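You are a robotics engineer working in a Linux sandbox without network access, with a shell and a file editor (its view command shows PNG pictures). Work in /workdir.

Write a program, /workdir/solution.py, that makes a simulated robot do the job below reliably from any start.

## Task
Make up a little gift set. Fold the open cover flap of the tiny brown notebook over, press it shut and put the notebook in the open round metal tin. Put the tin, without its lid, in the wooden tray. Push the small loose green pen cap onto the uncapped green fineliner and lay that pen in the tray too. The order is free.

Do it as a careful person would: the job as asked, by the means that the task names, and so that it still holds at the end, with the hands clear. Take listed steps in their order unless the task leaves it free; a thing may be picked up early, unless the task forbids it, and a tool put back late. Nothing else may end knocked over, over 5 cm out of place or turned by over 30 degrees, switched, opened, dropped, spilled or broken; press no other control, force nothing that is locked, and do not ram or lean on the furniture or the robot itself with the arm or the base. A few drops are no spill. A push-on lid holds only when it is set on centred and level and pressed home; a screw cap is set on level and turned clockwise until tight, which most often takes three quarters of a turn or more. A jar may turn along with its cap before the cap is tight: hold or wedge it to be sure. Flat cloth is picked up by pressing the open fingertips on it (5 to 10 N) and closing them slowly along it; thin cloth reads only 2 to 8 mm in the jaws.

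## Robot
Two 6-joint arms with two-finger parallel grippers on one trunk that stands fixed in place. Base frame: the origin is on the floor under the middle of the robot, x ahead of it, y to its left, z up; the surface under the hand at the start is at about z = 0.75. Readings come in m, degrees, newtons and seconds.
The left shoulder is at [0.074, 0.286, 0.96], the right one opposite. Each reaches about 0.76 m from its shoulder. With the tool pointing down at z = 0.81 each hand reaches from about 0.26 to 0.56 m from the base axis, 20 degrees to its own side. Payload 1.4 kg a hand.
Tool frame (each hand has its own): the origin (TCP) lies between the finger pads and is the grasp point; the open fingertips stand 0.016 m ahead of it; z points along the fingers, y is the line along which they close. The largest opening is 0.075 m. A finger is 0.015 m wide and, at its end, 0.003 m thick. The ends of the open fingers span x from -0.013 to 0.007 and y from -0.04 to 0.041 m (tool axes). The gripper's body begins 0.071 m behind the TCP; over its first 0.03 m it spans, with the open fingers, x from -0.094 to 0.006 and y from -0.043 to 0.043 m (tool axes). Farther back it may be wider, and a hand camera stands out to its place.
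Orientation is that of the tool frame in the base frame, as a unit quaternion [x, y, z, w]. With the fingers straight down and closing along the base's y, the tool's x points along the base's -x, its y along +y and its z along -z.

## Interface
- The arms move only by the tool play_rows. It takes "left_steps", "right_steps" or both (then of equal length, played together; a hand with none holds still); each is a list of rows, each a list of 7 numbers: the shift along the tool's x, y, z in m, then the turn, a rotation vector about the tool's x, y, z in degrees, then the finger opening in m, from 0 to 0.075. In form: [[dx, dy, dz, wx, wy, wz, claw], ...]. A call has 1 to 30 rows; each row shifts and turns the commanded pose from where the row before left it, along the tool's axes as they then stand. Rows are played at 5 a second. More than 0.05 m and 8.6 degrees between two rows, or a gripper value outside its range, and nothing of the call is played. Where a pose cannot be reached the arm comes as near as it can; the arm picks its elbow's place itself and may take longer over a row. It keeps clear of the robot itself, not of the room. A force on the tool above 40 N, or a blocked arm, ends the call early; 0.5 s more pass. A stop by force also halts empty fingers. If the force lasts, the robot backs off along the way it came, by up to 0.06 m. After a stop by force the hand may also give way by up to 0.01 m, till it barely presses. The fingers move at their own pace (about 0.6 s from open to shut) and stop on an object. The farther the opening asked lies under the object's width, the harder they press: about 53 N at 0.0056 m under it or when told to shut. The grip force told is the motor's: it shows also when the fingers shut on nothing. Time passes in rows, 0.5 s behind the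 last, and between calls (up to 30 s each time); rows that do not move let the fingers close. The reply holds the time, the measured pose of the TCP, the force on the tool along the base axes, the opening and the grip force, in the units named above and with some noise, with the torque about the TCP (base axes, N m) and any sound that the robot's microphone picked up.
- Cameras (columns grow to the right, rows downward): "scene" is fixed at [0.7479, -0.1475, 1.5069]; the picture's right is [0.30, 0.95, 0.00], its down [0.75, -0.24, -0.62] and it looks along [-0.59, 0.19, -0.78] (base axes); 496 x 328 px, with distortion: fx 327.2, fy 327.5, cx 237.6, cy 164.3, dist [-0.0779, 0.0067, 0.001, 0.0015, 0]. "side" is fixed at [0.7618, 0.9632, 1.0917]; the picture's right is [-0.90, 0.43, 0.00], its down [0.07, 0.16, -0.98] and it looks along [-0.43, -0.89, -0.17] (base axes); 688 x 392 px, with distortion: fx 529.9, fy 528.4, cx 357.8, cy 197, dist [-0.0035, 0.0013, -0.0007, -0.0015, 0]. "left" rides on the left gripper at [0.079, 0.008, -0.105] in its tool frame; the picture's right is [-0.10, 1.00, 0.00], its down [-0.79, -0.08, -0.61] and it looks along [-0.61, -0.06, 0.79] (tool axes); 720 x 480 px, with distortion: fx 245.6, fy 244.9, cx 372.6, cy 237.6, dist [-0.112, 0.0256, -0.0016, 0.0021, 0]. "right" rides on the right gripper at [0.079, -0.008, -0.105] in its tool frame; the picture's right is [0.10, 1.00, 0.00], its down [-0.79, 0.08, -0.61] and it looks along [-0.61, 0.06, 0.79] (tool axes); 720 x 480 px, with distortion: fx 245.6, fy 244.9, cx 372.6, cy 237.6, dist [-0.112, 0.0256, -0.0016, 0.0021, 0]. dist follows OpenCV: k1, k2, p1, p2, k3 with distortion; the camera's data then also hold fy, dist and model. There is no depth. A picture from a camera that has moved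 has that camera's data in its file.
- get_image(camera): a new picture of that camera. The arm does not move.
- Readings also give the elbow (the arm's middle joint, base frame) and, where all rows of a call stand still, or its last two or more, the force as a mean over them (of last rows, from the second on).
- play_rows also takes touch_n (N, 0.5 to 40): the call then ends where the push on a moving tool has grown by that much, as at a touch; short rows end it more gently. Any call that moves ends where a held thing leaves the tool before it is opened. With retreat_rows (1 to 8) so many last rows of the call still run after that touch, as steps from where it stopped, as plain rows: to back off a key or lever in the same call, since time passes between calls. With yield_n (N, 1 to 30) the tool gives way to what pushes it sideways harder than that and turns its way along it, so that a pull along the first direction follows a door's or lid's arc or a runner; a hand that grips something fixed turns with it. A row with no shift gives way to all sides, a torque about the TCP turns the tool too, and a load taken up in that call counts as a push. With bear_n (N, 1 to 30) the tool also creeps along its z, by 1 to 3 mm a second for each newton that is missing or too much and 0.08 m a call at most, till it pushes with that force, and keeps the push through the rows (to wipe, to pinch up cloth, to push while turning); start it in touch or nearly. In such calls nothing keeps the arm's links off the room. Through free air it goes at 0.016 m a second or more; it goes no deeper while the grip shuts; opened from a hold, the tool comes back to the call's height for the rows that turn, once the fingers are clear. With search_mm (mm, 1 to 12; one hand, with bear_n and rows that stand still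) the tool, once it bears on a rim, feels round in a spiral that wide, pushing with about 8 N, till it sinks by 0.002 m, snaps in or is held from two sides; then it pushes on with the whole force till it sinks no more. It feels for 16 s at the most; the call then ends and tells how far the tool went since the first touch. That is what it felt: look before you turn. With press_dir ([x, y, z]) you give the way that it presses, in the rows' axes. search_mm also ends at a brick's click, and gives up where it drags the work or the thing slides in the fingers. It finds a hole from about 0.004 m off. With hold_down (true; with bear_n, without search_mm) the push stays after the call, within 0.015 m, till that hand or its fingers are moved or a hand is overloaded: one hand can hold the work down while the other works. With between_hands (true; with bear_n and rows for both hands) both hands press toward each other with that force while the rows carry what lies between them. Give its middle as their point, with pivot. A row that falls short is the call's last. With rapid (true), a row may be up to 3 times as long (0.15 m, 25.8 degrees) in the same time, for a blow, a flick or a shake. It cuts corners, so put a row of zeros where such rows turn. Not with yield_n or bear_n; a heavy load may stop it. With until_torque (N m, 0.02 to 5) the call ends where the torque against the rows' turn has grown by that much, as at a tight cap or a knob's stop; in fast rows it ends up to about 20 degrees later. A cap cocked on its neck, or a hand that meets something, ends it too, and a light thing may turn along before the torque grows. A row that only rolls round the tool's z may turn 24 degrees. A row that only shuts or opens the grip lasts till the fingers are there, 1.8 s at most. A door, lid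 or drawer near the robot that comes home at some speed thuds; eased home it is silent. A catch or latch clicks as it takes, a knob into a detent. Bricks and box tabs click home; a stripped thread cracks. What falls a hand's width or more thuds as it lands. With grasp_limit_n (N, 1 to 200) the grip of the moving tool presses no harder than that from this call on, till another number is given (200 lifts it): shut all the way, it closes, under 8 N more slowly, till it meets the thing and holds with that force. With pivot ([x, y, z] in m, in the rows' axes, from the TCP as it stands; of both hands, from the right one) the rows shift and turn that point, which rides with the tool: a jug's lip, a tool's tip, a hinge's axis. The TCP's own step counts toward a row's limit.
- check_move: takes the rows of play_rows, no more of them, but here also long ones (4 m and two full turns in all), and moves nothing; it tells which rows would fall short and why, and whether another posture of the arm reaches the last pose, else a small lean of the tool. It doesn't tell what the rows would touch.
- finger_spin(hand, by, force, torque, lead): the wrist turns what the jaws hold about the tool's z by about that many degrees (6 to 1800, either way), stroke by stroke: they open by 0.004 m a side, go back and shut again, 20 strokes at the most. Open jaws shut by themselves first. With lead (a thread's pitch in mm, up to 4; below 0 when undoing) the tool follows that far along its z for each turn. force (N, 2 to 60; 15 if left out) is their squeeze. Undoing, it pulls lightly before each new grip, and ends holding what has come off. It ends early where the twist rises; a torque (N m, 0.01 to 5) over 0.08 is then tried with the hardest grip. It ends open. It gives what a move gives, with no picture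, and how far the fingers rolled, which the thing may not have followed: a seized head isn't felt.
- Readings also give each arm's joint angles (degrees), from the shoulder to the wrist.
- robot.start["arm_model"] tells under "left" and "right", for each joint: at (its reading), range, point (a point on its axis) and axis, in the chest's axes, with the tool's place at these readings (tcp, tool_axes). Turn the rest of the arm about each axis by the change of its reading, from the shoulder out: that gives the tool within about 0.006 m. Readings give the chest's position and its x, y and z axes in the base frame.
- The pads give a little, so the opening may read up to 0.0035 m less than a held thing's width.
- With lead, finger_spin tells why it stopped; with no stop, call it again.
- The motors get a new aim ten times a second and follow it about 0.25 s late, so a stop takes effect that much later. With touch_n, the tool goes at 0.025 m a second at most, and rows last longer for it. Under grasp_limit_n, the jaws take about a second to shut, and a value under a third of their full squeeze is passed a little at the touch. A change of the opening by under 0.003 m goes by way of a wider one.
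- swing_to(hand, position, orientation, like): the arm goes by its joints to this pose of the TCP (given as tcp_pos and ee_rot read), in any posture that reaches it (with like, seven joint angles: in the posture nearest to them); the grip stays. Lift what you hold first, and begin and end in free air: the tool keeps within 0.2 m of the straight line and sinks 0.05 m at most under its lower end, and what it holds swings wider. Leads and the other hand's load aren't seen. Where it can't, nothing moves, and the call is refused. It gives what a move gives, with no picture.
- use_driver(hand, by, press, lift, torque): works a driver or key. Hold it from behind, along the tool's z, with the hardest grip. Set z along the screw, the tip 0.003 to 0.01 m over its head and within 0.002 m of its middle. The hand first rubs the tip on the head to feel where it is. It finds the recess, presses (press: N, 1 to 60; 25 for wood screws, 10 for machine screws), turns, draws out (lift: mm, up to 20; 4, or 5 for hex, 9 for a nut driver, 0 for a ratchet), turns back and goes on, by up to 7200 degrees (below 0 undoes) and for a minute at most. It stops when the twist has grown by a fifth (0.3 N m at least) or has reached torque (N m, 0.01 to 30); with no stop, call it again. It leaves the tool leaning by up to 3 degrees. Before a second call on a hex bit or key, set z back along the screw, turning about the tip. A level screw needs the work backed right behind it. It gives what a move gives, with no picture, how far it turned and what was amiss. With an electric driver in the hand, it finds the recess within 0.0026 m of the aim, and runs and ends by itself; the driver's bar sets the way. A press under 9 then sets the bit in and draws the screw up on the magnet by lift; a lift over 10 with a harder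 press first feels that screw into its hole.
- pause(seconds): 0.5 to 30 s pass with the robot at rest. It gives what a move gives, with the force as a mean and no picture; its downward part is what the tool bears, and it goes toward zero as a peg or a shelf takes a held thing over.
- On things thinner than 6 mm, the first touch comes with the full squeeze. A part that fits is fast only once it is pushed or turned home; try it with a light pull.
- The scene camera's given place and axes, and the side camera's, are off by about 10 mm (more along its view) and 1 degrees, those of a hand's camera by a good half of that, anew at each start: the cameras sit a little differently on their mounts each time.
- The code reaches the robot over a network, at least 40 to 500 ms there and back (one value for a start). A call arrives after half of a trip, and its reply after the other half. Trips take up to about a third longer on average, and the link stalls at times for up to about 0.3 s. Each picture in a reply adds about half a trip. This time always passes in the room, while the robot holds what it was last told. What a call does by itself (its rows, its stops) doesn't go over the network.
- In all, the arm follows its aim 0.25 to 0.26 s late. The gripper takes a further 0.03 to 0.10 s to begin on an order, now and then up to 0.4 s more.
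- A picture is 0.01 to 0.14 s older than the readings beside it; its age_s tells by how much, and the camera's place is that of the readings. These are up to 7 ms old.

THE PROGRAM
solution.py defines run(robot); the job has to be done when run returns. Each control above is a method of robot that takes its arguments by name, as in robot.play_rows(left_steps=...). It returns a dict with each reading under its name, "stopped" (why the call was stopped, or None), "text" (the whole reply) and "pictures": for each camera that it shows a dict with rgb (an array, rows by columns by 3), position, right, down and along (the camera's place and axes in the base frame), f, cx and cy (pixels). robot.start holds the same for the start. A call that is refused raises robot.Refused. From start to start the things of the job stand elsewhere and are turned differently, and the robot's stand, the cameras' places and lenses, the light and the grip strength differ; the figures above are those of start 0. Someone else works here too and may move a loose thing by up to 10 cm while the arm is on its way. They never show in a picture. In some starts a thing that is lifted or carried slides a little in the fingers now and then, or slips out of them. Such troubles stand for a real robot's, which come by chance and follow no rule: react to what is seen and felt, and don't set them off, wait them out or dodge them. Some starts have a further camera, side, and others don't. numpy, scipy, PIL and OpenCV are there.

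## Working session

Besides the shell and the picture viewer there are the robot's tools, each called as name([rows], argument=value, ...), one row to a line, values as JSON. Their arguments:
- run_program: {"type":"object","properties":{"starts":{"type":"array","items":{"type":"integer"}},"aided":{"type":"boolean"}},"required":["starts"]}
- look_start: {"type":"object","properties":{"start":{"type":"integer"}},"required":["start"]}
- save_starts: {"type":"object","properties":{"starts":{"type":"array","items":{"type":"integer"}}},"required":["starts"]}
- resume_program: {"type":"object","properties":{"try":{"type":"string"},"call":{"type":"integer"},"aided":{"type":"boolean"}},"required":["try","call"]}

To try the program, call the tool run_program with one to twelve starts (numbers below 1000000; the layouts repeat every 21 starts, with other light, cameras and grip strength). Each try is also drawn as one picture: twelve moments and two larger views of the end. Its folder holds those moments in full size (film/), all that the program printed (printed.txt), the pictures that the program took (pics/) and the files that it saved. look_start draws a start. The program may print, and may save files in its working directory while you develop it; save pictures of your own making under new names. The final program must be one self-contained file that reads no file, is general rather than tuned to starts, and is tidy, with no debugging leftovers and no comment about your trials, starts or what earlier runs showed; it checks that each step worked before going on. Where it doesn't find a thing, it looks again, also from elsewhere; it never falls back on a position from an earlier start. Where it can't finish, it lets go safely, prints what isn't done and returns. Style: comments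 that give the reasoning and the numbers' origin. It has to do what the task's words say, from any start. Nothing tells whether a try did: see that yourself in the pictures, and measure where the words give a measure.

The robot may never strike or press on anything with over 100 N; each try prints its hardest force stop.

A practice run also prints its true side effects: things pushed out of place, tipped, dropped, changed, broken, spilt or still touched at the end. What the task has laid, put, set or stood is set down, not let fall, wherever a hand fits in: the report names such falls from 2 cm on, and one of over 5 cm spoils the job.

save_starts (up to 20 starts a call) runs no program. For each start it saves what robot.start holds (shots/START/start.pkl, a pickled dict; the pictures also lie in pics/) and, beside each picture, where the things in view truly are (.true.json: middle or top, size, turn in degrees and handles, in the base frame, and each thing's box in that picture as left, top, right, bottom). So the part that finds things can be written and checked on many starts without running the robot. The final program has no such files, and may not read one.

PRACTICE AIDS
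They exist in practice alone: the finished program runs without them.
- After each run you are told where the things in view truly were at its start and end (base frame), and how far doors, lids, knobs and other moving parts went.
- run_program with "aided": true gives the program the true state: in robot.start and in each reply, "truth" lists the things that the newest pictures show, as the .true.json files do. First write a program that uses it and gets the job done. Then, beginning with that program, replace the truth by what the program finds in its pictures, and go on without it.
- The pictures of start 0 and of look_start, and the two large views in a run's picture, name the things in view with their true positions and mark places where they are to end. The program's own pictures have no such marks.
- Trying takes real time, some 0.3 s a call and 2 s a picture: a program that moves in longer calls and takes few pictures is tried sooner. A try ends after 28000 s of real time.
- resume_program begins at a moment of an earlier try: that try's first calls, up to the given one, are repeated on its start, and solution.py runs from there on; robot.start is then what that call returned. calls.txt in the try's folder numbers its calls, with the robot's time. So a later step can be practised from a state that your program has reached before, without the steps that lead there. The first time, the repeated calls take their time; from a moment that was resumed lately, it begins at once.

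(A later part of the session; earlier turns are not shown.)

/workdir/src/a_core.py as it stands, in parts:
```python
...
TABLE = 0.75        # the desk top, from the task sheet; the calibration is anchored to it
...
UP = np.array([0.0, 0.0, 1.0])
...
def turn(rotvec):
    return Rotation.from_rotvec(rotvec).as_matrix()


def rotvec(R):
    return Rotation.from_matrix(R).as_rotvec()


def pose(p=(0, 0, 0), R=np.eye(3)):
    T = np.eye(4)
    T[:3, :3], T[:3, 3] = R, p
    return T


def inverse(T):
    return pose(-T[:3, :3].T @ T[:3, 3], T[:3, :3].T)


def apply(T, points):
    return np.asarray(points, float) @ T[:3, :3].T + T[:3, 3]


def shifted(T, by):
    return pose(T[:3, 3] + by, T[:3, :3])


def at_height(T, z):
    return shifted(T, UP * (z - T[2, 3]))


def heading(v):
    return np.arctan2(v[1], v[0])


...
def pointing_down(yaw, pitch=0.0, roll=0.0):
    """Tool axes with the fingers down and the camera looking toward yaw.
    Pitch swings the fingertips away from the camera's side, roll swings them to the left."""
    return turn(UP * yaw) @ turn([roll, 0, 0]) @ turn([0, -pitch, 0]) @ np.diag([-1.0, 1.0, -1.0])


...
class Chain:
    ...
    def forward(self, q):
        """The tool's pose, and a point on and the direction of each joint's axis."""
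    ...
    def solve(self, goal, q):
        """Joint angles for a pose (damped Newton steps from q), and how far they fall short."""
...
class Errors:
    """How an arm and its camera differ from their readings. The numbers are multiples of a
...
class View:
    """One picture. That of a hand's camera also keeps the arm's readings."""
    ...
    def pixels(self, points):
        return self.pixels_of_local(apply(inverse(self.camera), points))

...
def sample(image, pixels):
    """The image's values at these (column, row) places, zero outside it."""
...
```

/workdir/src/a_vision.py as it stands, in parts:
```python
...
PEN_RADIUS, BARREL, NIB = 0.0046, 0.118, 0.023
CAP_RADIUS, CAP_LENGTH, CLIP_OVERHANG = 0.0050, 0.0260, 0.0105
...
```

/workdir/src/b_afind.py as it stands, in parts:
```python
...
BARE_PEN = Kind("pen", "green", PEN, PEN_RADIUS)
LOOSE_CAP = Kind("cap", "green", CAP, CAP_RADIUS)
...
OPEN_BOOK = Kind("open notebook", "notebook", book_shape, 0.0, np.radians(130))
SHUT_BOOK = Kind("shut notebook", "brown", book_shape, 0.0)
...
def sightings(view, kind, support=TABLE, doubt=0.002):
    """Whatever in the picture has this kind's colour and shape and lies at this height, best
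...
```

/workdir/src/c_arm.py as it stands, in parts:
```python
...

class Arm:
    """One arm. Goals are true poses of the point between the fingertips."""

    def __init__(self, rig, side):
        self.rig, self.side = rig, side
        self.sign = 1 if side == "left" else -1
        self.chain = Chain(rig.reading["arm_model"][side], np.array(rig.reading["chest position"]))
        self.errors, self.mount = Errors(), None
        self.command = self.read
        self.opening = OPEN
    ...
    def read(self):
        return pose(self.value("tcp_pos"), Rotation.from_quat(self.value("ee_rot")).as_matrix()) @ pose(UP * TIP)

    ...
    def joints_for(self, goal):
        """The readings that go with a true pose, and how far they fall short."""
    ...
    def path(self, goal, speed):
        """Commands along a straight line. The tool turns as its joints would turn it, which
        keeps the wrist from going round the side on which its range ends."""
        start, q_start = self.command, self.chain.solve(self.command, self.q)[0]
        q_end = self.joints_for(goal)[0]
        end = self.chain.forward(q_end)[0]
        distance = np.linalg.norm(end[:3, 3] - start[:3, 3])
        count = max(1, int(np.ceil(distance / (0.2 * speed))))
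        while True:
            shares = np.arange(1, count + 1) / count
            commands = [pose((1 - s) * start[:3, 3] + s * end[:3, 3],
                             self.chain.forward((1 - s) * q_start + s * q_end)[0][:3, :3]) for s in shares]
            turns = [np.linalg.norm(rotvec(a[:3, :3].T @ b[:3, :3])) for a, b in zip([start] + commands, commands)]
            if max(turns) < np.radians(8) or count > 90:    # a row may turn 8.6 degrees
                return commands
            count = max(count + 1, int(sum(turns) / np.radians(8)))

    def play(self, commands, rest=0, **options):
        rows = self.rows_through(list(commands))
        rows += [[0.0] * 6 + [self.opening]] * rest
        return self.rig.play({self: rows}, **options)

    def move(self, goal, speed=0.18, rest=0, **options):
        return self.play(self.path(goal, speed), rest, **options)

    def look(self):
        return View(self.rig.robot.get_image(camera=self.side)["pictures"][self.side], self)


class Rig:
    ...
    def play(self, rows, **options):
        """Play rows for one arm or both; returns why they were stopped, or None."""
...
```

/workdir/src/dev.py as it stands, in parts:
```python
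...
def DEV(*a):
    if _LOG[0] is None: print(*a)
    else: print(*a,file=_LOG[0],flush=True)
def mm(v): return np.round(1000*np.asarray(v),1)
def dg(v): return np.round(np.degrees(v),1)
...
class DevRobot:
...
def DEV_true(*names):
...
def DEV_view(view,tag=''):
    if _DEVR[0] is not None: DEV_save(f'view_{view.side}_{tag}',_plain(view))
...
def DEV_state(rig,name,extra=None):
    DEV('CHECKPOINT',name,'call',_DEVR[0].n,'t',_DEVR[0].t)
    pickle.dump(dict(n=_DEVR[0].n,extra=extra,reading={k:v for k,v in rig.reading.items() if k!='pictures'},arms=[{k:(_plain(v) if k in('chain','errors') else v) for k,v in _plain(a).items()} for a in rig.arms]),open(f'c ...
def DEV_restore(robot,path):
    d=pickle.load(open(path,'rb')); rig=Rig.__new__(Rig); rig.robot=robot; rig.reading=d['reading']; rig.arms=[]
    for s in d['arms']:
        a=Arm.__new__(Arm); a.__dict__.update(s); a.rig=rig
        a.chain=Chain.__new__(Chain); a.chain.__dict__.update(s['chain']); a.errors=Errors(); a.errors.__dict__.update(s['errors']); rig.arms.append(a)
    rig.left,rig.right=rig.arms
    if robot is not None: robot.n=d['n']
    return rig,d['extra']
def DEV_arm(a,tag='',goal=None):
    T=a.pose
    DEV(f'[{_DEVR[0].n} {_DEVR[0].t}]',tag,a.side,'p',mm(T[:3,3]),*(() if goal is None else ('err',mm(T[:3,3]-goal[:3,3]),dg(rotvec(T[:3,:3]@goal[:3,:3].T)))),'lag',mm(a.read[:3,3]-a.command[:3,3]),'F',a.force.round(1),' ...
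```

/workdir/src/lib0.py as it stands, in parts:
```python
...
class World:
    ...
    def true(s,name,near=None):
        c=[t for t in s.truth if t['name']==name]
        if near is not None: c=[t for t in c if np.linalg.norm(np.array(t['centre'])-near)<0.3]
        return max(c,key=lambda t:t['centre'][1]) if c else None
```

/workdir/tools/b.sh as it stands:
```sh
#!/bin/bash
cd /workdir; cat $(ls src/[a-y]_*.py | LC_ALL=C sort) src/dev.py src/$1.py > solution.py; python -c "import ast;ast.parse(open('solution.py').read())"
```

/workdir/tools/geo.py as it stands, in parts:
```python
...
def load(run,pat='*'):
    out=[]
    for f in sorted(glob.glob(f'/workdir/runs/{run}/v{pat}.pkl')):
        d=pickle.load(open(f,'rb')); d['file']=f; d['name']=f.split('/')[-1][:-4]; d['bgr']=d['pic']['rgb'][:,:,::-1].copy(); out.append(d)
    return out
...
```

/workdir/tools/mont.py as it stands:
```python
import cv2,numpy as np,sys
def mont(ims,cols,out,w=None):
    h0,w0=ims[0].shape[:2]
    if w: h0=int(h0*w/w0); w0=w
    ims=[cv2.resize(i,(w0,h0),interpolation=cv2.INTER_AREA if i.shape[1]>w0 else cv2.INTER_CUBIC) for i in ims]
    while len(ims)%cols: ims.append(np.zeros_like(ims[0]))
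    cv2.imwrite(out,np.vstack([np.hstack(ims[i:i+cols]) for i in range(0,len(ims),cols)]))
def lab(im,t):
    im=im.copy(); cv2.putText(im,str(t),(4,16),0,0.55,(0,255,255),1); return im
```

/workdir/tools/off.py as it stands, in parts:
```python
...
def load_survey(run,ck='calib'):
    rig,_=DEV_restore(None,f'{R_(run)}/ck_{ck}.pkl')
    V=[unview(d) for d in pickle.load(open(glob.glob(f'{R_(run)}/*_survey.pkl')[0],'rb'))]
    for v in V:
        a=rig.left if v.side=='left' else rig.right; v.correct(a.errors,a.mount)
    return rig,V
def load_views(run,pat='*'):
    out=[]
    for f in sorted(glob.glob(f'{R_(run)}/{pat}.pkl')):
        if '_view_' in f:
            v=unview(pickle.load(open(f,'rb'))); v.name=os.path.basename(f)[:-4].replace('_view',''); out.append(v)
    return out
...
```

View /workdir/v/a.png

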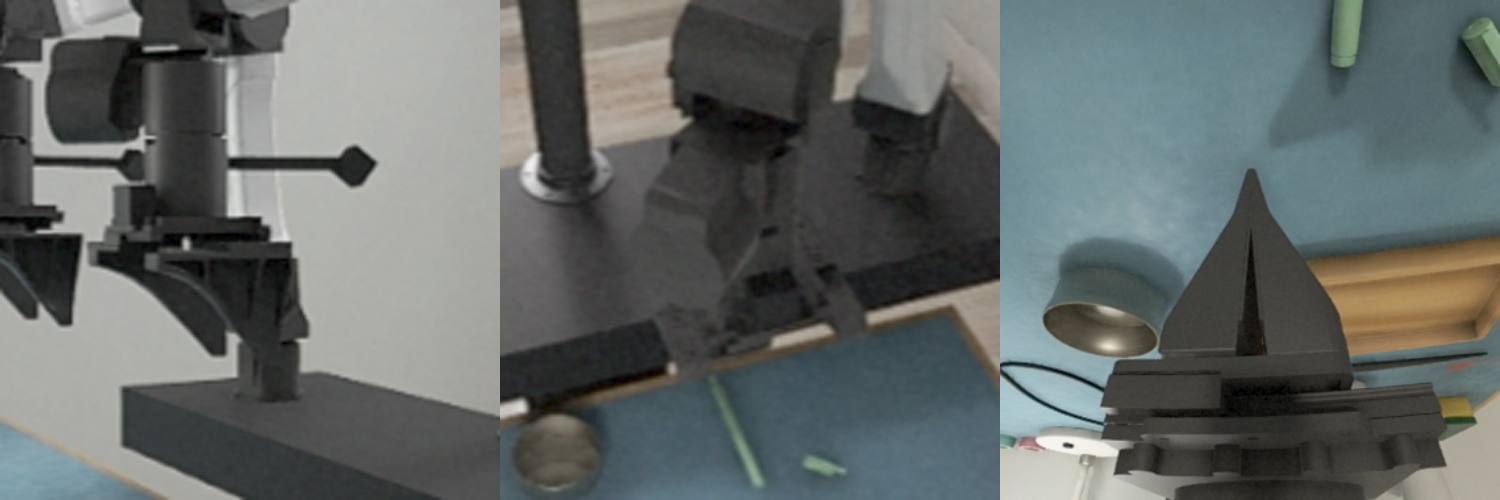

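```bash
cd /workdir && python - <<'E'
exec(open('/workdir/tools/off.py').read())
rig,V=load_survey('006_start7')
def rect(v,fn,rgb=None):
    a,z=np.meshgrid(np.arange(-50,50,0.2),np.arange(-90,10,0.2))
    im=sample(v.rgb if rgb is None else rgb,v.pixels(apply(v.tool,fn(a,z)*1e-3)))[:,:,::-1]
    im=(255*(im/255)**0.5).astype(np.uint8).copy()
    for k in range(0,500,50):
        im[k,::4]=(0,255,255); im[::4,k]=(0,255,255)
    im[450,:]=(0,0,255); im[:,250]=(0,0,255)
    return im
v=load_views('008_start7')[0]
med=np.median([u.rgb for u in V[:10]],axis=0).astype(np.uint8)
mont([rect(v,lambda a,z:np.stack([0*a+7,a,z],-1)),rect(V[0],lambda a,z:np.stack([0*a+7,a+37.5,z],-1),med),rect(V[9],lambda a,z:np.stack([a,0*a+37.5,z],-1))],3,'v/a.png')
E
```

```text
(no output)
```

View /workdir/v/a.png

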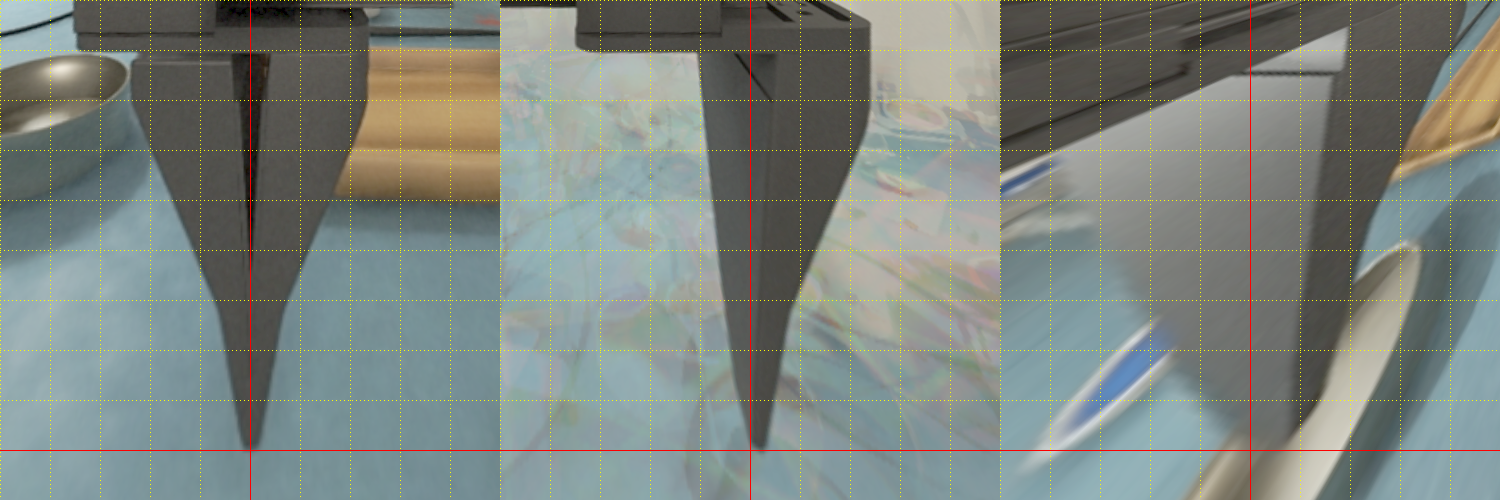

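```bash
cd /workdir && python - <<'E'
exec(open('/workdir/tools/off.py').read())
import json
rig,V=load_survey('006_start7'); a=rig.left; a.errors=Errors()
print(mm(a.chain.points), dg(a.chain.limits).tolist())
for pitch in (-15,0,10,20,30):
  for z in (0,0.06,0.12):
    ok=[r for r in np.arange(0.05,0.8,0.01) if a.joints_for(pose([0.074+r,0.286,TABLE+z],pointing_down(0,np.radians(pitch))))[1]<1e-3]
    print(pitch,z,round(min(ok),2),round(max(ok),2),end=' | ')
  print()
for s in range(21):
    T=json.load(open(glob.glob(f'shots/{s}/pics/*scene.true.json')[0])); T=T if isinstance(T,list) else T['things']
    o=[]
    for n in ('tiny notebook','round tin','wooden display tray'):
        t=[t for t in T if t['name']==n]
        if not t: o.append('   ?'); continue
        t=t[0]; c=np.array(t['centre'][:2]); o.append(f"{c[0]:.2f} {c[1]:5.2f} ({np.linalg.norm(c-[.074,.286]):.2f} {np.linalg.norm(c-[.074,-.286]):.2f})"+(f" {t['yaw']%180:.0f}" if 'tray' in n else ''))
    print(s,' | '.join(o))
E
```

```text
[[  60.   300.1  919.1]
 [  76.9  289.5  960. ]
 [ 143.7  247.6 1212. ]
 [ 357.5  113.8 1210.5]
 [ 390.6   93.  1136.3]
 [ 357.   114.  1101.2]] [[-148.0, 173.0], [-88.0, 118.0], [2.0, 175.0], [-88.0, 88.0], [2.0, 178.0], [-118.0, 118.0]]
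-15 0 0.05 0.4 | -15 0.06 0.05 0.39 | -15 0.12 0.05 0.35 | 
0 0 0.05 0.47 | 0 0.06 0.05 0.46 | 0 0.12 0.05 0.44 | 
10 0 0.08 0.52 | 10 0.06 0.05 0.51 | 10 0.12 0.05 0.49 | 
20 0 0.13 0.56 | 20 0.06 0.05 0.55 | 20 0.12 0.05 0.54 | 
30 0 0.18 0.61 | 30 0.06 0.05 0.6 | 30 0.12 0.05 0.59 | 
0 0.32 -0.13 (0.49 0.29) | 0.21 -0.08 (0.39 0.25) | 0.49  0.07 (0.46 0.55) 86
1 0.37 -0.13 (0.51 0.33) | 0.29 -0.04 (0.39 0.33) | 0.53  0.06 (0.51 0.58) 93
2 0.37 -0.23 (0.60 0.30) | 0.33 -0.10 (0.47 0.32) | 0.50 -0.04 (0.54 0.50) 92
3 0.37 -0.08 (0.47 0.36) | 0.26  0.04 (0.31 0.37) | 0.52  0.13 (0.47 0.61) 91
4 0.37 -0.13 (0.51 0.33) | 0.25 -0.09 (0.42 0.26) | 0.52  0.12 (0.48 0.60) 94
5 0.42 -0.13 (0.54 0.38) | 0.39 -0.01 (0.43 0.42) | 0.56 -0.02 (0.57 0.55) 80
6 0.47 -0.18 (0.61 0.41) | 0.36 -0.06 (0.45 0.36) | 0.52 -0.02 (0.54 0.52) 90
7 0.42 -0.08 (0.51 0.40) | 0.55 -0.01 (0.56 0.55) | 0.56  0.16 (0.50 0.66) 95
8 0.37 -0.03 (0.44 0.39) | 0.46 -0.01 (0.49 0.48) | 0.52  0.21 (0.45 0.67) 81
9 0.42 -0.18 (0.58 0.36) | 0.32 -0.12 (0.48 0.30) | 0.51  0.08 (0.48 0.57) 90
10 0.32 -0.18 (0.53 0.27) | 0.41 -0.17 (0.57 0.36) | 0.43  0.03 (0.44 0.47) 75
11 0.52 -0.13 (0.61 0.47) | 0.42 -0.05 (0.48 0.42) | 0.62  0.11 (0.57 0.68) 68
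12 0.37 -0.23 (0.60 0.30) | 0.26 -0.09 (0.42 0.27) | 0.54 -0.00 (0.55 0.55) 84
13 0.32 -0.13 (0.49 0.29) | 0.27 -0.04 (0.38 0.31) | 0.49  0.07 (0.47 0.55) 89
14 0.37 -0.03 (0.44 0.39) | 0.32  0.09 (0.31 0.45) | 0.54  0.10 (0.50 0.60) 87
15 0.47 -0.13 (0.58 0.42) | 0.45 -0.01 (0.48 0.46) | 0.60  0.10 (0.56 0.66) 95
16 0.42 -0.13 (0.54 0.38) | 0.38 -0.04 (0.45 0.40) | 0.56  0.01 (0.55 0.57) 67
17 0.37 -0.13 (0.51 0.33) | 0.34 -0.04 (0.42 0.36) | 0.51  0.13 (0.46 0.60) 87
18 0.42 -0.13 (0.54 0.38) | 0.36 -0.01 (0.42 0.40) | 0.58  0.02 (0.57 0.59) 91
19 0.42 -0.13 (0.54 0.38) | 0.36 -0.02 (0.42 0.39) | 0.56  0.08 (0.53 0.61) 81
20 0.42 -0.13 (0.54 0.38) | 0.46 -0.01 (0.48 0.47) | 0.54  0.14 (0.49 0.63) 155
```

```bash
cd /workdir && python - <<'E'
p='/workdir/src/c_arm.py'; s=open(p).read()
s=s.replace('''class Arm:
''','''# How far a command has to lead each joint before it overcomes its friction and moves.
FRICTION = np.radians([0.22, 0.7, 0.35, 0.2, 0.3, 0.25])


class Arm:
''',1)
s=s.replace('''        end = self.chain.forward(q_end)[0]
''','''        end = self.chain.forward(q_end + np.clip(2 * (q_end - self.q), -FRICTION, FRICTION))[0]
''')
s=s.replace('''    def look(self):
        return View(self.rig.robot.get_image(camera=self.side)["pictures"][self.side], self)
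''','''    def nudged(self, goal):
        """The command moved by what the tool lacks to a goal close by. A joint that has to move
        also gets most of its friction's lead at once, or it would stick for several steps."""
        T, points, axes = self.chain.forward(self.q)
        J = np.vstack([np.cross(axes, T[:3, 3] - points).T, axes.T])
        to_joints = np.linalg.solve(J.T @ J + 1e-4 * np.eye(6), J.T)
        lack = difference(goal, self.pose)
        needed, lead = to_joints @ lack, to_joints @ difference(self.command, self.read)
        slack = np.maximum(0, 0.7 * FRICTION - lead * np.sign(needed))
        step = 0.8 * lack + J @ (slack * np.clip(needed / np.radians(0.3), -1, 1))
        return pose(self.command[:3, 3] + step[:3], turn(step[3:]) @ self.command[:3, :3])

    def reach(self, goal, tolerance=0.0015, speed=0.1):
        """Move, then work off what friction and load have left. Tells whether the tool got there."""
        if np.abs(difference(goal, self.pose) / np.repeat([0.008, 0.05], 3)).max() > 1:
            self.move(goal, speed)
        for _ in range(8):
            if np.linalg.norm(goal[:3, 3] - self.pose[:3, 3]) < tolerance:
                return True
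            self.play([self.nudged(goal)])
            DEV_arm(self, "nudge", goal)
        return False

    def lower(self, goal, below=0.005, stalls=2):
        """Come straight down toward a goal in small steps till something bears the tool; returns
        how far over the goal that was. The force reading is too rough for this, but a step that
        gains nothing is plain. The arm is soft: each such step presses about 1 N harder."""
        stalled = 0
        for _ in range(40):
            height = self.pose[2, 3]
            if stalled >= stalls + 3 * (height > goal[2, 3] + 0.004) or height < goal[2, 3] - below:
                break
            step = 0.003 if stalled else np.clip((height - goal[2, 3]) / 3, 0.003, 0.008)
            self.play([self.nudged(at_height(goal, height - step))])
            DEV_arm(self, "lower", goal)
            stalled = stalled + 1 if self.pose[2, 3] > height - 0.0005 else 0
        return self.pose[2, 3] - goal[2, 3]

    def grip(self, opening, force=200):
        self.opening = opening
        self.play([], rest=5, grasp_limit_n=force)

    def look(self):
        view = View(self.rig.robot.get_image(camera=self.side)["pictures"][self.side], self)
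        DEV_view(view)
        return view
''')
open(p,'w').write(s)
p='/workdir/src/a_core.py'; s=open(p).read()
s=s.replace('''def shifted(''','''def difference(A, B):
    """The shift and the turn that take pose B to pose A."""
    return np.r_[A[:3, 3] - B[:3, 3], rotvec(A[:3, :3] @ B[:3, :3].T)]


def shifted(''')
open(p,'w').write(s)
E
cat > src/e6.py <<'E'
def run(robot):
    robot=DevRobot(robot); rig,P=DEV_restore(robot,'/workdir/runs/006_start7/ck_calib.pkl')
    a=rig.right; B=P['open notebook']; a.opening=0.0
    at=lambda y,z,roll: B@pose([0.003,y,z],pointing_down(0,0,np.radians(roll)))
    a.move(at(-0.06,0.07,35)); s=sightings(a.look(),OPEN_BOOK)[0]; B=at_height(s.pose,TABLE); DEV(mm(B[:3,3]),dg(s.angle),s.score)
    a.reach(at(-0.058,0.02,35))
    def see():
        v=a.look(); DEV_true('tiny notebook cover','tiny notebook'); DEV([(mm(s.pose[:3,3]),dg(s.angle),round(s.score,2)) for s in sightings(v,OPEN_BOOK)+sightings(v,SHUT_BOOK)])
    for y,z,r in ((-0.04,0.02,35),(-0.03,0.022,35),(-0.02,0.024,35),(-0.01,0.024,30),(0.0,0.02,20),(0.006,0.015,0)):
        a.move(at(y,z,r),0.03); DEV_arm(a,'fold',at(y,z,r)); see()
    a.lower(at(0.006,0.007,0),stalls=2); see()
    a.move(at(0.006,0.05,0),0.05); see(); robot.pause(seconds=5); see()
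    a.reach(at(0.006,0.02,0)); a.lower(at(0.006,0.007,0),stalls=8); see()
    a.move(at(0.006,0.05,0),0.05); see(); robot.pause(seconds=5); see()
    DEV_state(rig,'fold',P)
E
tools/b.sh e6
cat > tools/lg.sh <<'E'
#!/bin/bash
# lg.sh run [grep -v pattern]
d=$(ls -d /workdir/runs/$1* | tail -1)
grep -Ev "${2:-xxxxx}" $d/log.txt | sed -E 's/np.float64//g; s/array//g; s/ +/ /g; s/\[ /[/g; s/ \]/]/g' | cut -c1-${3:-200}
E
chmod +x tools/lg.sh
cat > tools/vw.py <<'E'
exec(open('/workdir/tools/off.py').read())
# vw.py run first last [x0 y0 x1 y1] 
run=sys.argv[1]; a,b=int(sys.argv[2]),int(sys.argv[3]); c=list(map(int,sys.argv[4:8])) or [0,0,720,480]
V=[v for v in load_views(run) if a<=int(v.name.split('_')[0])<=b]; V.sort(key=lambda v:int(v.name.split('_')[0]))
if len(V)>24: V=[V[int(i)] for i in np.linspace(0,len(V)-1,24)]
cols=2 if len(V)<=4 else 3 if len(V)<=9 else 4; w=1500//cols
mont([lab(cv2.resize((255*(v.rgb[c[1]:c[3],c[0]:c[2],::-1]/255)**0.8).astype(np.uint8),(w,w*(c[3]-c[1])//(c[2]-c[0])),interpolation=cv2.INTER_CUBIC if w>c[2]-c[0] else cv2.INTER_AREA),v.name) for v in V],cols,'/workdir/v/a.png')
E
```

```text
(no output)
```

resume_program(try="006_start7", call=44, aided=true)

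```text
start 7: the program ran to its end; ended at 104 s after 45 calls; force stops 0; side effects: none; picture: runs/011_start7/film.png
truly, at the start (base frame, m): tiny notebook cover middle [0.42, -0.113, 0.764], turned to 131.4 degrees (shut 0.0, open 180.0); tiny notebook middle [0.42, -0.084, 0.753], turned -90.0 degrees; round tin middle [0.549, -0.014, 0.764], turned -150.0 degrees; wooden display tray middle [0.561, 0.164, 0.759], turned -85.0 degrees; fineliner pen middle [0.319, 0.13, 0.755], turned -90.0 degrees; eighth tiny notebook leaf middle [0.42, -0.084, 0.756], turned to 0.0 degrees (shut 0.0, open 180.0); pen cap middle [0.391, 0.191, 0.756], turned -45.0 degrees; tiny notebook charm middle [0.451, -0.106, 0.755], turned to 0.0 degrees (shut -70.0, open 70.0); pen cap middle [0.625, -0.206, 0.756], turned -123.0 degrees; pen cap middle [0.628, -0.225, 0.756], turned -134.0 degrees; fineliner pen middle [0.634, -0.247, 0.755], turned 45.0 degrees; pen cap middle [0.633, -0.266, 0.756], turned -150.0 degrees; twelfth tiny sketchbook leaf middle [0.605, -0.337, 0.759], turned to 6.8 degrees (shut 0.0, open 180.0); tiny sketchbook middle [0.605, -0.336, 0.753], turned -89.0 degrees; thirteenth tiny sketchbook leaf middle [0.605, -0.36, 0.769], turned to 111.0 degrees (shut 0.0, open 180.0); art brush middle [0.68, 0.2, 0.755], turned -90.0 degrees
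truly, at the end (base frame, m): tiny notebook cover middle [0.42, -0.074, 0.757], turned to -0.0 degrees (shut 0.0, open 180.0); tiny notebook middle [0.421, -0.074, 0.753], turned -90.0 degrees; round tin middle [0.549, -0.014, 0.764], turned -150.0 degrees; wooden display tray middle [0.561, 0.164, 0.759], turned -85.0 degrees; fineliner pen middle [0.319, 0.13, 0.755], turned -90.0 degrees; eighth tiny notebook leaf middle [0.42, -0.075, 0.756], turned to -0.0 degrees (shut 0.0, open 180.0); tiny notebook charm middle [0.451, -0.097, 0.755], turned to 0.0 degrees (shut -70.0, open 70.0); pen cap middle [0.625, -0.206, 0.756], turned -123.0 degrees; pen cap middle [0.628, -0.225, 0.756], turned -134.0 degrees; fineliner pen middle [0.634, -0.247, 0.755], turned 45.0 degrees; pen cap middle [0.391, 0.191, 0.756], turned -45.0 degrees; pen cap middle [0.633, -0.266, 0.756], turned -150.0 degrees; fineliner pen middle [0.672, -0.237, 0.755], turned -123.0 degrees; eleventh tiny sketchbook leaf middle [0.604, -0.337, 0.758], turned to 4.7 degrees (shut 0.0, open 180.0); fineliner pen middle [0.668, -0.265, 0.755], turned -134.0 degrees; twelfth tiny sketchbook leaf middle [0.605, -0.337, 0.759], turned to 6.8 degrees (shut 0.0, open 180.0)
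truly, parts that move: tiny notebook cover turns from 0 (shut) to 180 (open) degrees: 131.4 at the start, -0 to 131.4 on the way, -0 at the end; eighth tiny notebook leaf turns from 0 (shut) to 180 (open) degrees: 0 at the start, 0 to 0 on the way, -0 at the end; tiny notebook charm turns from -70 (shut) to 70 (open) degrees: 0 at the start, 0 to 2.2 on the way, 0 at the end; twelfth tiny sketchbook leaf turns from 0 (shut) to 180 (open) degrees: 6.8 at the start, 6.8 to 6.8 on the way, 6.8 at the end; thirteenth tiny sketchbook leaf turns from 0 (shut) to 180 (open) degrees: 111 at the start, 111 to 111 on the way, 111 at the end; tiny sketchbook cover turns from 0 (shut) to 180 (open) degrees: 126.2 at the start, 126.2 to 126.2 on the way, 126.2 at the end; eleventh tiny sketchbook leaf turns from 0 (shut) to 180 (open) degrees: 4.7 at the start, 4.7 to 4.7 on the way, 4.7 at the end; tenth tiny sketchbook leaf turns from 0 (shut) to 180 (open) degrees: 3.2 at the start, 3.2 to 3.2 on the way, 3.2 at the end
```

```bash
cd /workdir && tools/lg.sh 011; python tools/vw.py 011 0 999 220 30 560 260
```

```text
[425.6 -96.2 750.] 133.9 0.9237246161466073
[48 63.6] nudge right p [427.1 -154.6 768.5] err [0. -0.3 -1.5] [-0.1 -0.2 0.] lag [1.5 -0.4 3.7] F [-2.1 0.9 1.9] w 0.0 41.5
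[49 64.4] nudge right p [426.1 -154.8 769.1] err [-1. -0.5 -0.9] [-0.1 0.3 0.1] lag [-0.7 -1.2 0.6] F [-4.4 0.4 0.4] w 0.0 41.9
[50 65.8] fold right p [428.2 -137.9 771.] err [0.7 -1.6 1.] [0. 0.3 -0.2] lag [-1.4 -1.8 1.] F [-0.4 -0.6 0.3] w 0.0 41.1
 TRUE tiny notebook cover {'centre': [0.42, -0.113, 0.764], 'now': 131.4}
 TRUE tiny notebook {'centre': [0.42, -0.084, 0.753], 'yaw': -90.0, 'tilt': 0, 'foot_top_z': [0.75, 0.755]}
[(([426.7, -95. , 750.2]), (134.4), (0.93))]
[52 67.0] fold right p [426.5 -126.5 771.5] err [-1.3 -0.2 -0.5] [0.2 0.6 -0.1] lag [-1.8 -0.2 -2.3] F [3.8 -1.2 -1.8] w 0.0 41.3
 TRUE tiny notebook cover {'centre': [0.42, -0.109, 0.767], 'now': 116.7}
 TRUE tiny notebook {'centre': [0.42, -0.083, 0.753], 'yaw': -90.0, 'tilt': 0, 'foot_top_z': [0.75, 0.755]}
[]
[54 68.5] fold right p [429.8 -116.8 776.] err [1.7 -0.5 2.] [0.3 0.5 -0.3] lag [-3.4 -1.6 -3.2] F [-0.5 -1.6 -0.9] w 0.0 41.5
 TRUE tiny notebook cover {'centre': [0.421, -0.1, 0.769], 'now': 105.3}
 TRUE tiny notebook {'centre': [0.421, -0.076, 0.753], 'yaw': -89.0, 'tilt': 0, 'foot_top_z': [0.75, 0.755]}
[]
[56 69.7] fold right p [427.6 -107.5 773.6] err [-0.7 -1.2 -0.4] [0.4 0.8 -0.2] lag [-4.4 -2.2 -6.1] F [1.1 -0.6 -2.3] w 0.0 41.5
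 TRUE tiny notebook cover {'centre': [0.421, -0.092, 0.771], 'now': 83.2}
 TRUE tiny notebook {'centre': [0.421, -0.075, 0.753], 'yaw': -90.0, 'tilt': 0, 'foot_top_z': [0.75, 0.755]}
[]
[58 71.1] fold right p [427.9 -97.9 770.5] err [-0.7 -1.6 0.5] [0.5 -0.6 0.1] lag [0.3 -1.1 4.4] F [0.1 -0.4 0.6] w 0.0 41.6
 TRUE tiny notebook cover {'centre': [0.421, -0.082, 0.768], 'now': 49.8}
 TRUE tiny notebook {'centre': [0.421, -0.074, 0.753], 'yaw': -90.0, 'tilt': 0, 'foot_top_z': [0.75, 0.755]}
[(([429.7, -84.2, 752.6]), (47.4), (0.89))]
[60 72.5] fold right p [427.9 -91.6 765.] err [-0.8 -1.3 -0.] [0.6 -0.4 -0.1] lag [0.2 -0.5 3.7] F [-6.7 -3.2 1.8] w 0.0 41.6
 TRUE tiny notebook cover {'centre': [0.421, -0.075, 0.761], 'now': 17.0}
 TRUE tiny notebook {'centre': [0.421, -0.074, 0.753], 'yaw': -90.0, 'tilt': 0, 'foot_top_z': [0.75, 0.755]}
[(([425.3, -85.3, 752.7]), (30.2), (0.93))]
[62 73.5] lower right p [428.5 -91.8 761.9] err [-0.2 -1.5 4.9] [0.1 0. 0.1] lag [0.1 -1.8 3.] F [-5.9 -2.7 0.9] w 0.0 42.2
 call 63 play_rows t 74.3 {'heard': 'thud'}
[63 74.3] lower right p [431. -89.1 760.7] err [2.3 1.2 3.7] [0.1 -0.2 -0.2] lag [-0.5 -1.7 4.7] F [1.7 -0.6 1.9] w 0.0 41.7
[64 75.1] lower right p [430.5 -89.2 760.3] err [1.8 1.1 3.3] [0.1 -0.2 0.] lag [5.1 1.3 9.] F [0.1 -0.3 4.5] w 0.0 42.0
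[65 75.9] lower right p [430.6 -89.1 760.3] err [1.9 1.2 3.3] [0.2 -0.4 -0.1] lag [6.6 2.4 11.4] F [4.6 2.3 4.3] w 0.0 41.3
 TRUE tiny notebook cover {'centre': [0.421, -0.074, 0.756], 'now': -0.0}
 TRUE tiny notebook {'centre': [0.422, -0.074, 0.752], 'yaw': -90.0, 'tilt': 0, 'foot_top_z': [0.75, 0.755]}
[(([424.9, -83.3, 752.7]), (0.3), (0.97))]
 TRUE tiny notebook cover {'centre': [0.421, -0.074, 0.757], 'now': -0.0}
 TRUE tiny notebook {'centre': [0.421, -0.074, 0.753], 'yaw': -90.0, 'tilt': 0, 'foot_top_z': [0.75, 0.755]}
[(([426.2, -83.5, 752.]), (3.0), (0.95))]
 TRUE tiny notebook cover {'centre': [0.421, -0.074, 0.757], 'now': -0.0}
 TRUE tiny notebook {'centre': [0.421, -0.074, 0.753], 'yaw': -90.0, 'tilt': 0, 'foot_top_z': [0.75, 0.755]}
[(([425.9, -83.5, 752.1]), (3.6), (0.96))]
[72 85.9] nudge right p [424. -93.3 766.2] err [-4.7 -3. -3.8] [-0.3 0.7 -0.2] lag [-2.1 -1.8 2.4] F [-7. -2.6 0.7] w 0.0 41.7
[73 86.7] nudge right p [429.1 -90.1 769.1] err [0.4 0.2 -0.9] [0.1 -0.1 -0.1] lag [-1. -0.5 2.4] F [1.1 -0.4 0.1] w 0.0 41.5
[74 87.5] lower right p [429.9 -89.3 766.6] err [1.2 1. 9.6] [0.2 -0.3 -0.1] lag [2.1 0.5 6.2] F [0.3 -0.8 0.8] w 0.0 42.0
[75 88.3] lower right p [428.9 -90.2 762.4] err [0.2 0.1 5.4] [-0. -0.1 0.] lag [2.7 1. 5.1] F [3.8 2.1 1.] w 0.0 42.0
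[76 89.1] lower right p [429.1 -90.6 760.5] err [0.4 -0.3 3.5] [-0. -0.1 0.] lag [2.3 1.3 6.7] F [0. -0.1 1.4] w 0.0 41.6
[77 89.9] lower right p [428.9 -90.1 760.3] err [0.2 0.3 3.3] [0.1 0. 0.] lag [3.5 0.9 9.2] F [-3.2 -1.9 3.1] w 0.0 41.4
[78 90.7] lower right p [428.7 -89.7 760.2] err [-0. 0.7 3.2] [0.1 0. 0.] lag [3.4 1.6 11.5] F [-1.7 -0.7 3.1] w 0.0 41.4
[79 91.5] lower right p [429.1 -90.3 759.9] err [0.4 0. 2.9] [-0. -0.1 0.] lag [3.6 1.8 13.6] F [-1.3 -1.1 4.7] w 0.0 41.7
[80 92.3] lower right p [429.3 -90.5 759.8] err [0.6 -0.2 2.8] [-0. -0.1 -0.1] lag [3.7 2.3 15.9] F [2.4 0.4 6.1] w 0.0 42.0
[81 93.1] lower right p [428.9 -89.9 759.7] err [0.2 0.4 2.7] [0.2 0. 0.] lag [4.4 1.6 18.2] F [1.5 1. 6.7] w 0.0 41.4
[82 93.9] lower right p [428.9 -90.2 759.5] err [0.2 0.1 2.5] [0.2 0. 0.] lag [4.5 1.8 20.4] F [-1.8 -0.7 6.8] w 0.0 41.8
[83 94.7] lower right p [429. -90.4 759.3] err [0.3 -0. 2.3] [0.1 0. 0.] lag [4.3 2.5 22.6] F [-4.9 -3.3 9.4] w 0.0 41.2
[84 95.5] lower right p [429.1 -90.4 759.2] err [0.4 -0.1 2.2] [0.1 0. 0.] lag [4.7 2.4 24.9] F [-3.9 -2. 9.3] w 0.0 41.9
 TRUE tiny notebook cover {'centre': [0.421, -0.074, 0.756], 'now': -0.0}
 TRUE tiny notebook {'centre': [0.421, -0.074, 0.752], 'yaw': -90.0, 'tilt': 0, 'foot_top_z': [0.75, 0.755]}
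[(([424.3, -84.3, 752.7]), (0.1), (0.96))]
 TRUE tiny notebook cover {'centre': [0.42, -0.074, 0.757], 'now': -0.0}
 TRUE tiny notebook {'centre': [0.421, -0.074, 0.753], 'yaw': -90.0, 'tilt': 0, 'foot_top_z': [0.75, 0.755]}
[(([425.7, -83.6, 752.1]), (2.9), (0.96))]
 TRUE tiny notebook cover {'centre': [0.42, -0.074, 0.757], 'now': -0.0}
 TRUE tiny notebook {'centre': [0.421, -0.074, 0.753], 'yaw': -90.0, 'tilt': 0, 'foot_top_z': [0.75, 0.755]}
[(([425.8, -83.7, 752.]), (3.3), (0.96))]
CHECKPOINT fold call 89 t 103.7
```

View /workdir/v/a.png

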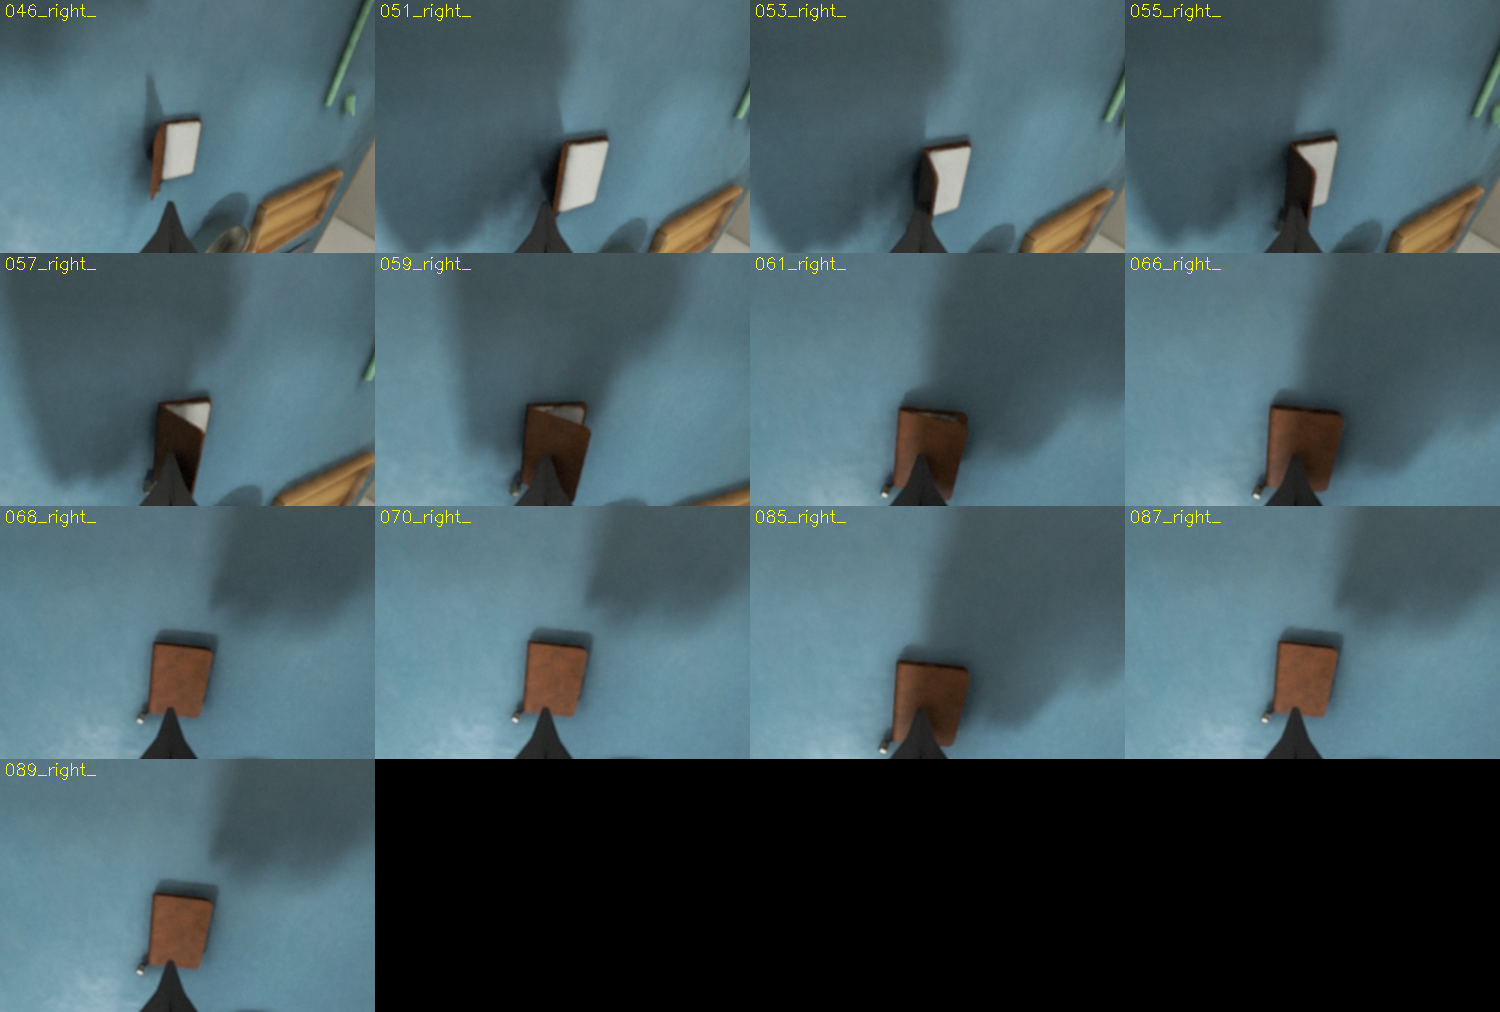

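```bash
cd /workdir && cat > src/e7.py <<'E'
def run(robot):
    robot=DevRobot(robot); rig,P=DEV_restore(robot,'/workdir/runs/006_start7/ck_calib.pkl')
    H={}
    S=pose([0.40,0.05,TABLE+0.045],turn(UP*np.radians(180+40)))
    for a,kind,G,off,roll in ((rig.right,BARE_PEN,pose([-0.04,0,-PEN_RADIUS],pointing_down(np.pi)),-0.0,1),(rig.left,LOOSE_CAP,pose([0.017,0,-CAP_RADIUS],pointing_down(0)),0.04,-1)):
        T=P[kind.name]; a.opening=0.03
        def flat(T): return pose([*T[:2,3],TABLE+kind.rest],turn(UP*heading(T[:3,0])))
        for h in (0.05,0.018):
            g=flat(T)@G; DEV('short',a.joints_for(g)[1],dg(a.joints_for(g)[0]))
            a.reach(shifted(g,UP*h),0.003,0.15); s=sightings(a.look(),kind)[0]; T=s.pose; DEV(kind.name,mm(T[:3,3]),dg(rotvec(flat(T)[:3,:3].T@T[:3,:3])),s.score)
        g=flat(T)@G; a.lower(g); a.grip(0,30); DEV_arm(a,'gripped'); H[a.side]=inverse(a.pose)@T; DEV('H',mm(H[a.side][:3,3]))
        a.look(); a.move(shifted(g,UP*0.04),0.05); v=a.look(); DEV_true('fineliner pen','pen cap')
        goal=S@pose([off,0,0],turn([np.radians(-30*roll),0,0]))@G
        if a is rig.right: a.move(shifted(goal,[0.03,-0.12,0]),0.1); goalr=goal
        else: a.move(shifted(goal,[-0.03,0.04,0]),0.1); rig.right.reach(goalr); a.reach(goal)
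    for a in rig.arms: a.look(); DEV_arm(a); DEV(dg(a.q))
    DEV_view(View(robot.get_image(camera='scene')['pictures']['scene']),'scene'); DEV_true('fineliner pen','pen cap')
    DEV_state(rig,'station',(P,H))
E
tools/b.sh e7
```

```text
(no output)
```

resume_program(try="006_start7", call=44, aided=true)

```text
start 7: the program ran to its end; ended at 119 s after 61 calls; force stops 0; side effects: fineliner green is still touched; fineliner green/cap is still touched; picture: runs/012_start7/film.png
truly, at the start (base frame, m): tiny notebook cover middle [0.42, -0.113, 0.764], turned to 131.4 degrees (shut 0.0, open 180.0); tiny notebook middle [0.42, -0.084, 0.753], turned -90.0 degrees; round tin middle [0.549, -0.014, 0.764], turned -150.0 degrees; wooden display tray middle [0.561, 0.164, 0.759], turned -85.0 degrees; fineliner pen middle [0.319, 0.13, 0.755], turned -90.0 degrees; eighth tiny notebook leaf middle [0.42, -0.084, 0.756], turned to 0.0 degrees (shut 0.0, open 180.0); pen cap middle [0.391, 0.191, 0.756], turned -45.0 degrees; tiny notebook charm middle [0.451, -0.106, 0.755], turned to 0.0 degrees (shut -70.0, open 70.0); pen cap middle [0.625, -0.206, 0.756], turned -123.0 degrees; pen cap middle [0.628, -0.225, 0.756], turned -134.0 degrees; fineliner pen middle [0.634, -0.247, 0.755], turned 45.0 degrees; pen cap middle [0.633, -0.266, 0.756], turned -150.0 degrees; twelfth tiny sketchbook leaf middle [0.605, -0.337, 0.759], turned to 6.8 degrees (shut 0.0, open 180.0); tiny sketchbook middle [0.605, -0.336, 0.753], turned -89.0 degrees; thirteenth tiny sketchbook leaf middle [0.605, -0.36, 0.769], turned to 111.0 degrees (shut 0.0, open 180.0); art brush middle [0.68, 0.2, 0.755], turned -90.0 degrees
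truly, at the end (base frame, m): tiny notebook cover middle [0.42, -0.113, 0.764], turned to 131.4 degrees (shut 0.0, open 180.0); tiny notebook middle [0.42, -0.084, 0.753], turned -90.0 degrees; round tin middle [0.549, -0.014, 0.764], turned -150.0 degrees; wooden display tray middle [0.561, 0.164, 0.759], turned -85.0 degrees; fineliner pen middle [0.408, 0.067, 0.793], turned -47.0 degrees; pen cap middle [0.352, 0.033, 0.793], turned -47.0 degrees; eighth tiny notebook leaf middle [0.42, -0.084, 0.756], turned to 0.0 degrees (shut 0.0, open 180.0); seventh tiny notebook leaf middle [0.42, -0.084, 0.755], turned to 0.0 degrees (shut 0.0, open 180.0); sixth tiny notebook leaf middle [0.42, -0.084, 0.755], turned to 0.0 degrees (shut 0.0, open 180.0); fifth tiny notebook leaf middle [0.42, -0.084, 0.754], turned to 0.0 degrees (shut 0.0, open 180.0); third tiny notebook leaf middle [0.42, -0.084, 0.753], turned to 0.0 degrees (shut 0.0, open 180.0); fourth tiny notebook leaf middle [0.42, -0.084, 0.754], turned to 0.0 degrees (shut 0.0, open 180.0); second tiny notebook leaf middle [0.42, -0.084, 0.753], turned to 0.0 degrees (shut 0.0, open 180.0); first tiny notebook leaf middle [0.42, -0.084, 0.752], turned to 0.0 degrees (shut 0.0, open 180.0); tiny notebook charm middle [0.451, -0.106, 0.755], turned to 0.0 degrees (shut -70.0, open 70.0); art brush middle [0.68, 0.2, 0.755], turned -90.0 degrees
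truly, parts that move: tiny notebook cover turns from 0 (shut) to 180 (open) degrees: 131.4 at the start, 131.4 to 131.4 on the way, 131.4 at the end; eighth tiny notebook leaf turns from 0 (shut) to 180 (open) degrees: 0 at the start, 0 to 0 on the way, 0 at the end; tiny notebook charm turns from -70 (shut) to 70 (open) degrees: 0 at the start, 0 to 0 on the way, 0 at the end; twelfth tiny sketchbook leaf turns from 0 (shut) to 180 (open) degrees: 6.8 at the start, 6.8 to 6.8 on the way, 6.8 at the end; thirteenth tiny sketchbook leaf turns from 0 (shut) to 180 (open) degrees: 111 at the start, 111 to 111 on the way, 111 at the end; tiny sketchbook cover turns from 0 (shut) to 180 (open) degrees: 126.2 at the start, 126.2 to 126.2 on the way, 126.2 at the end; eleventh tiny sketchbook leaf turns from 0 (shut) to 180 (open) degrees: 4.7 at the start, 4.7 to 4.7 on the way, 4.7 at the end; seventh tiny notebook leaf turns from 0 (shut) to 180 (open) degrees: 0 at the start, 0 to 0 on the way, 0 at the end
```

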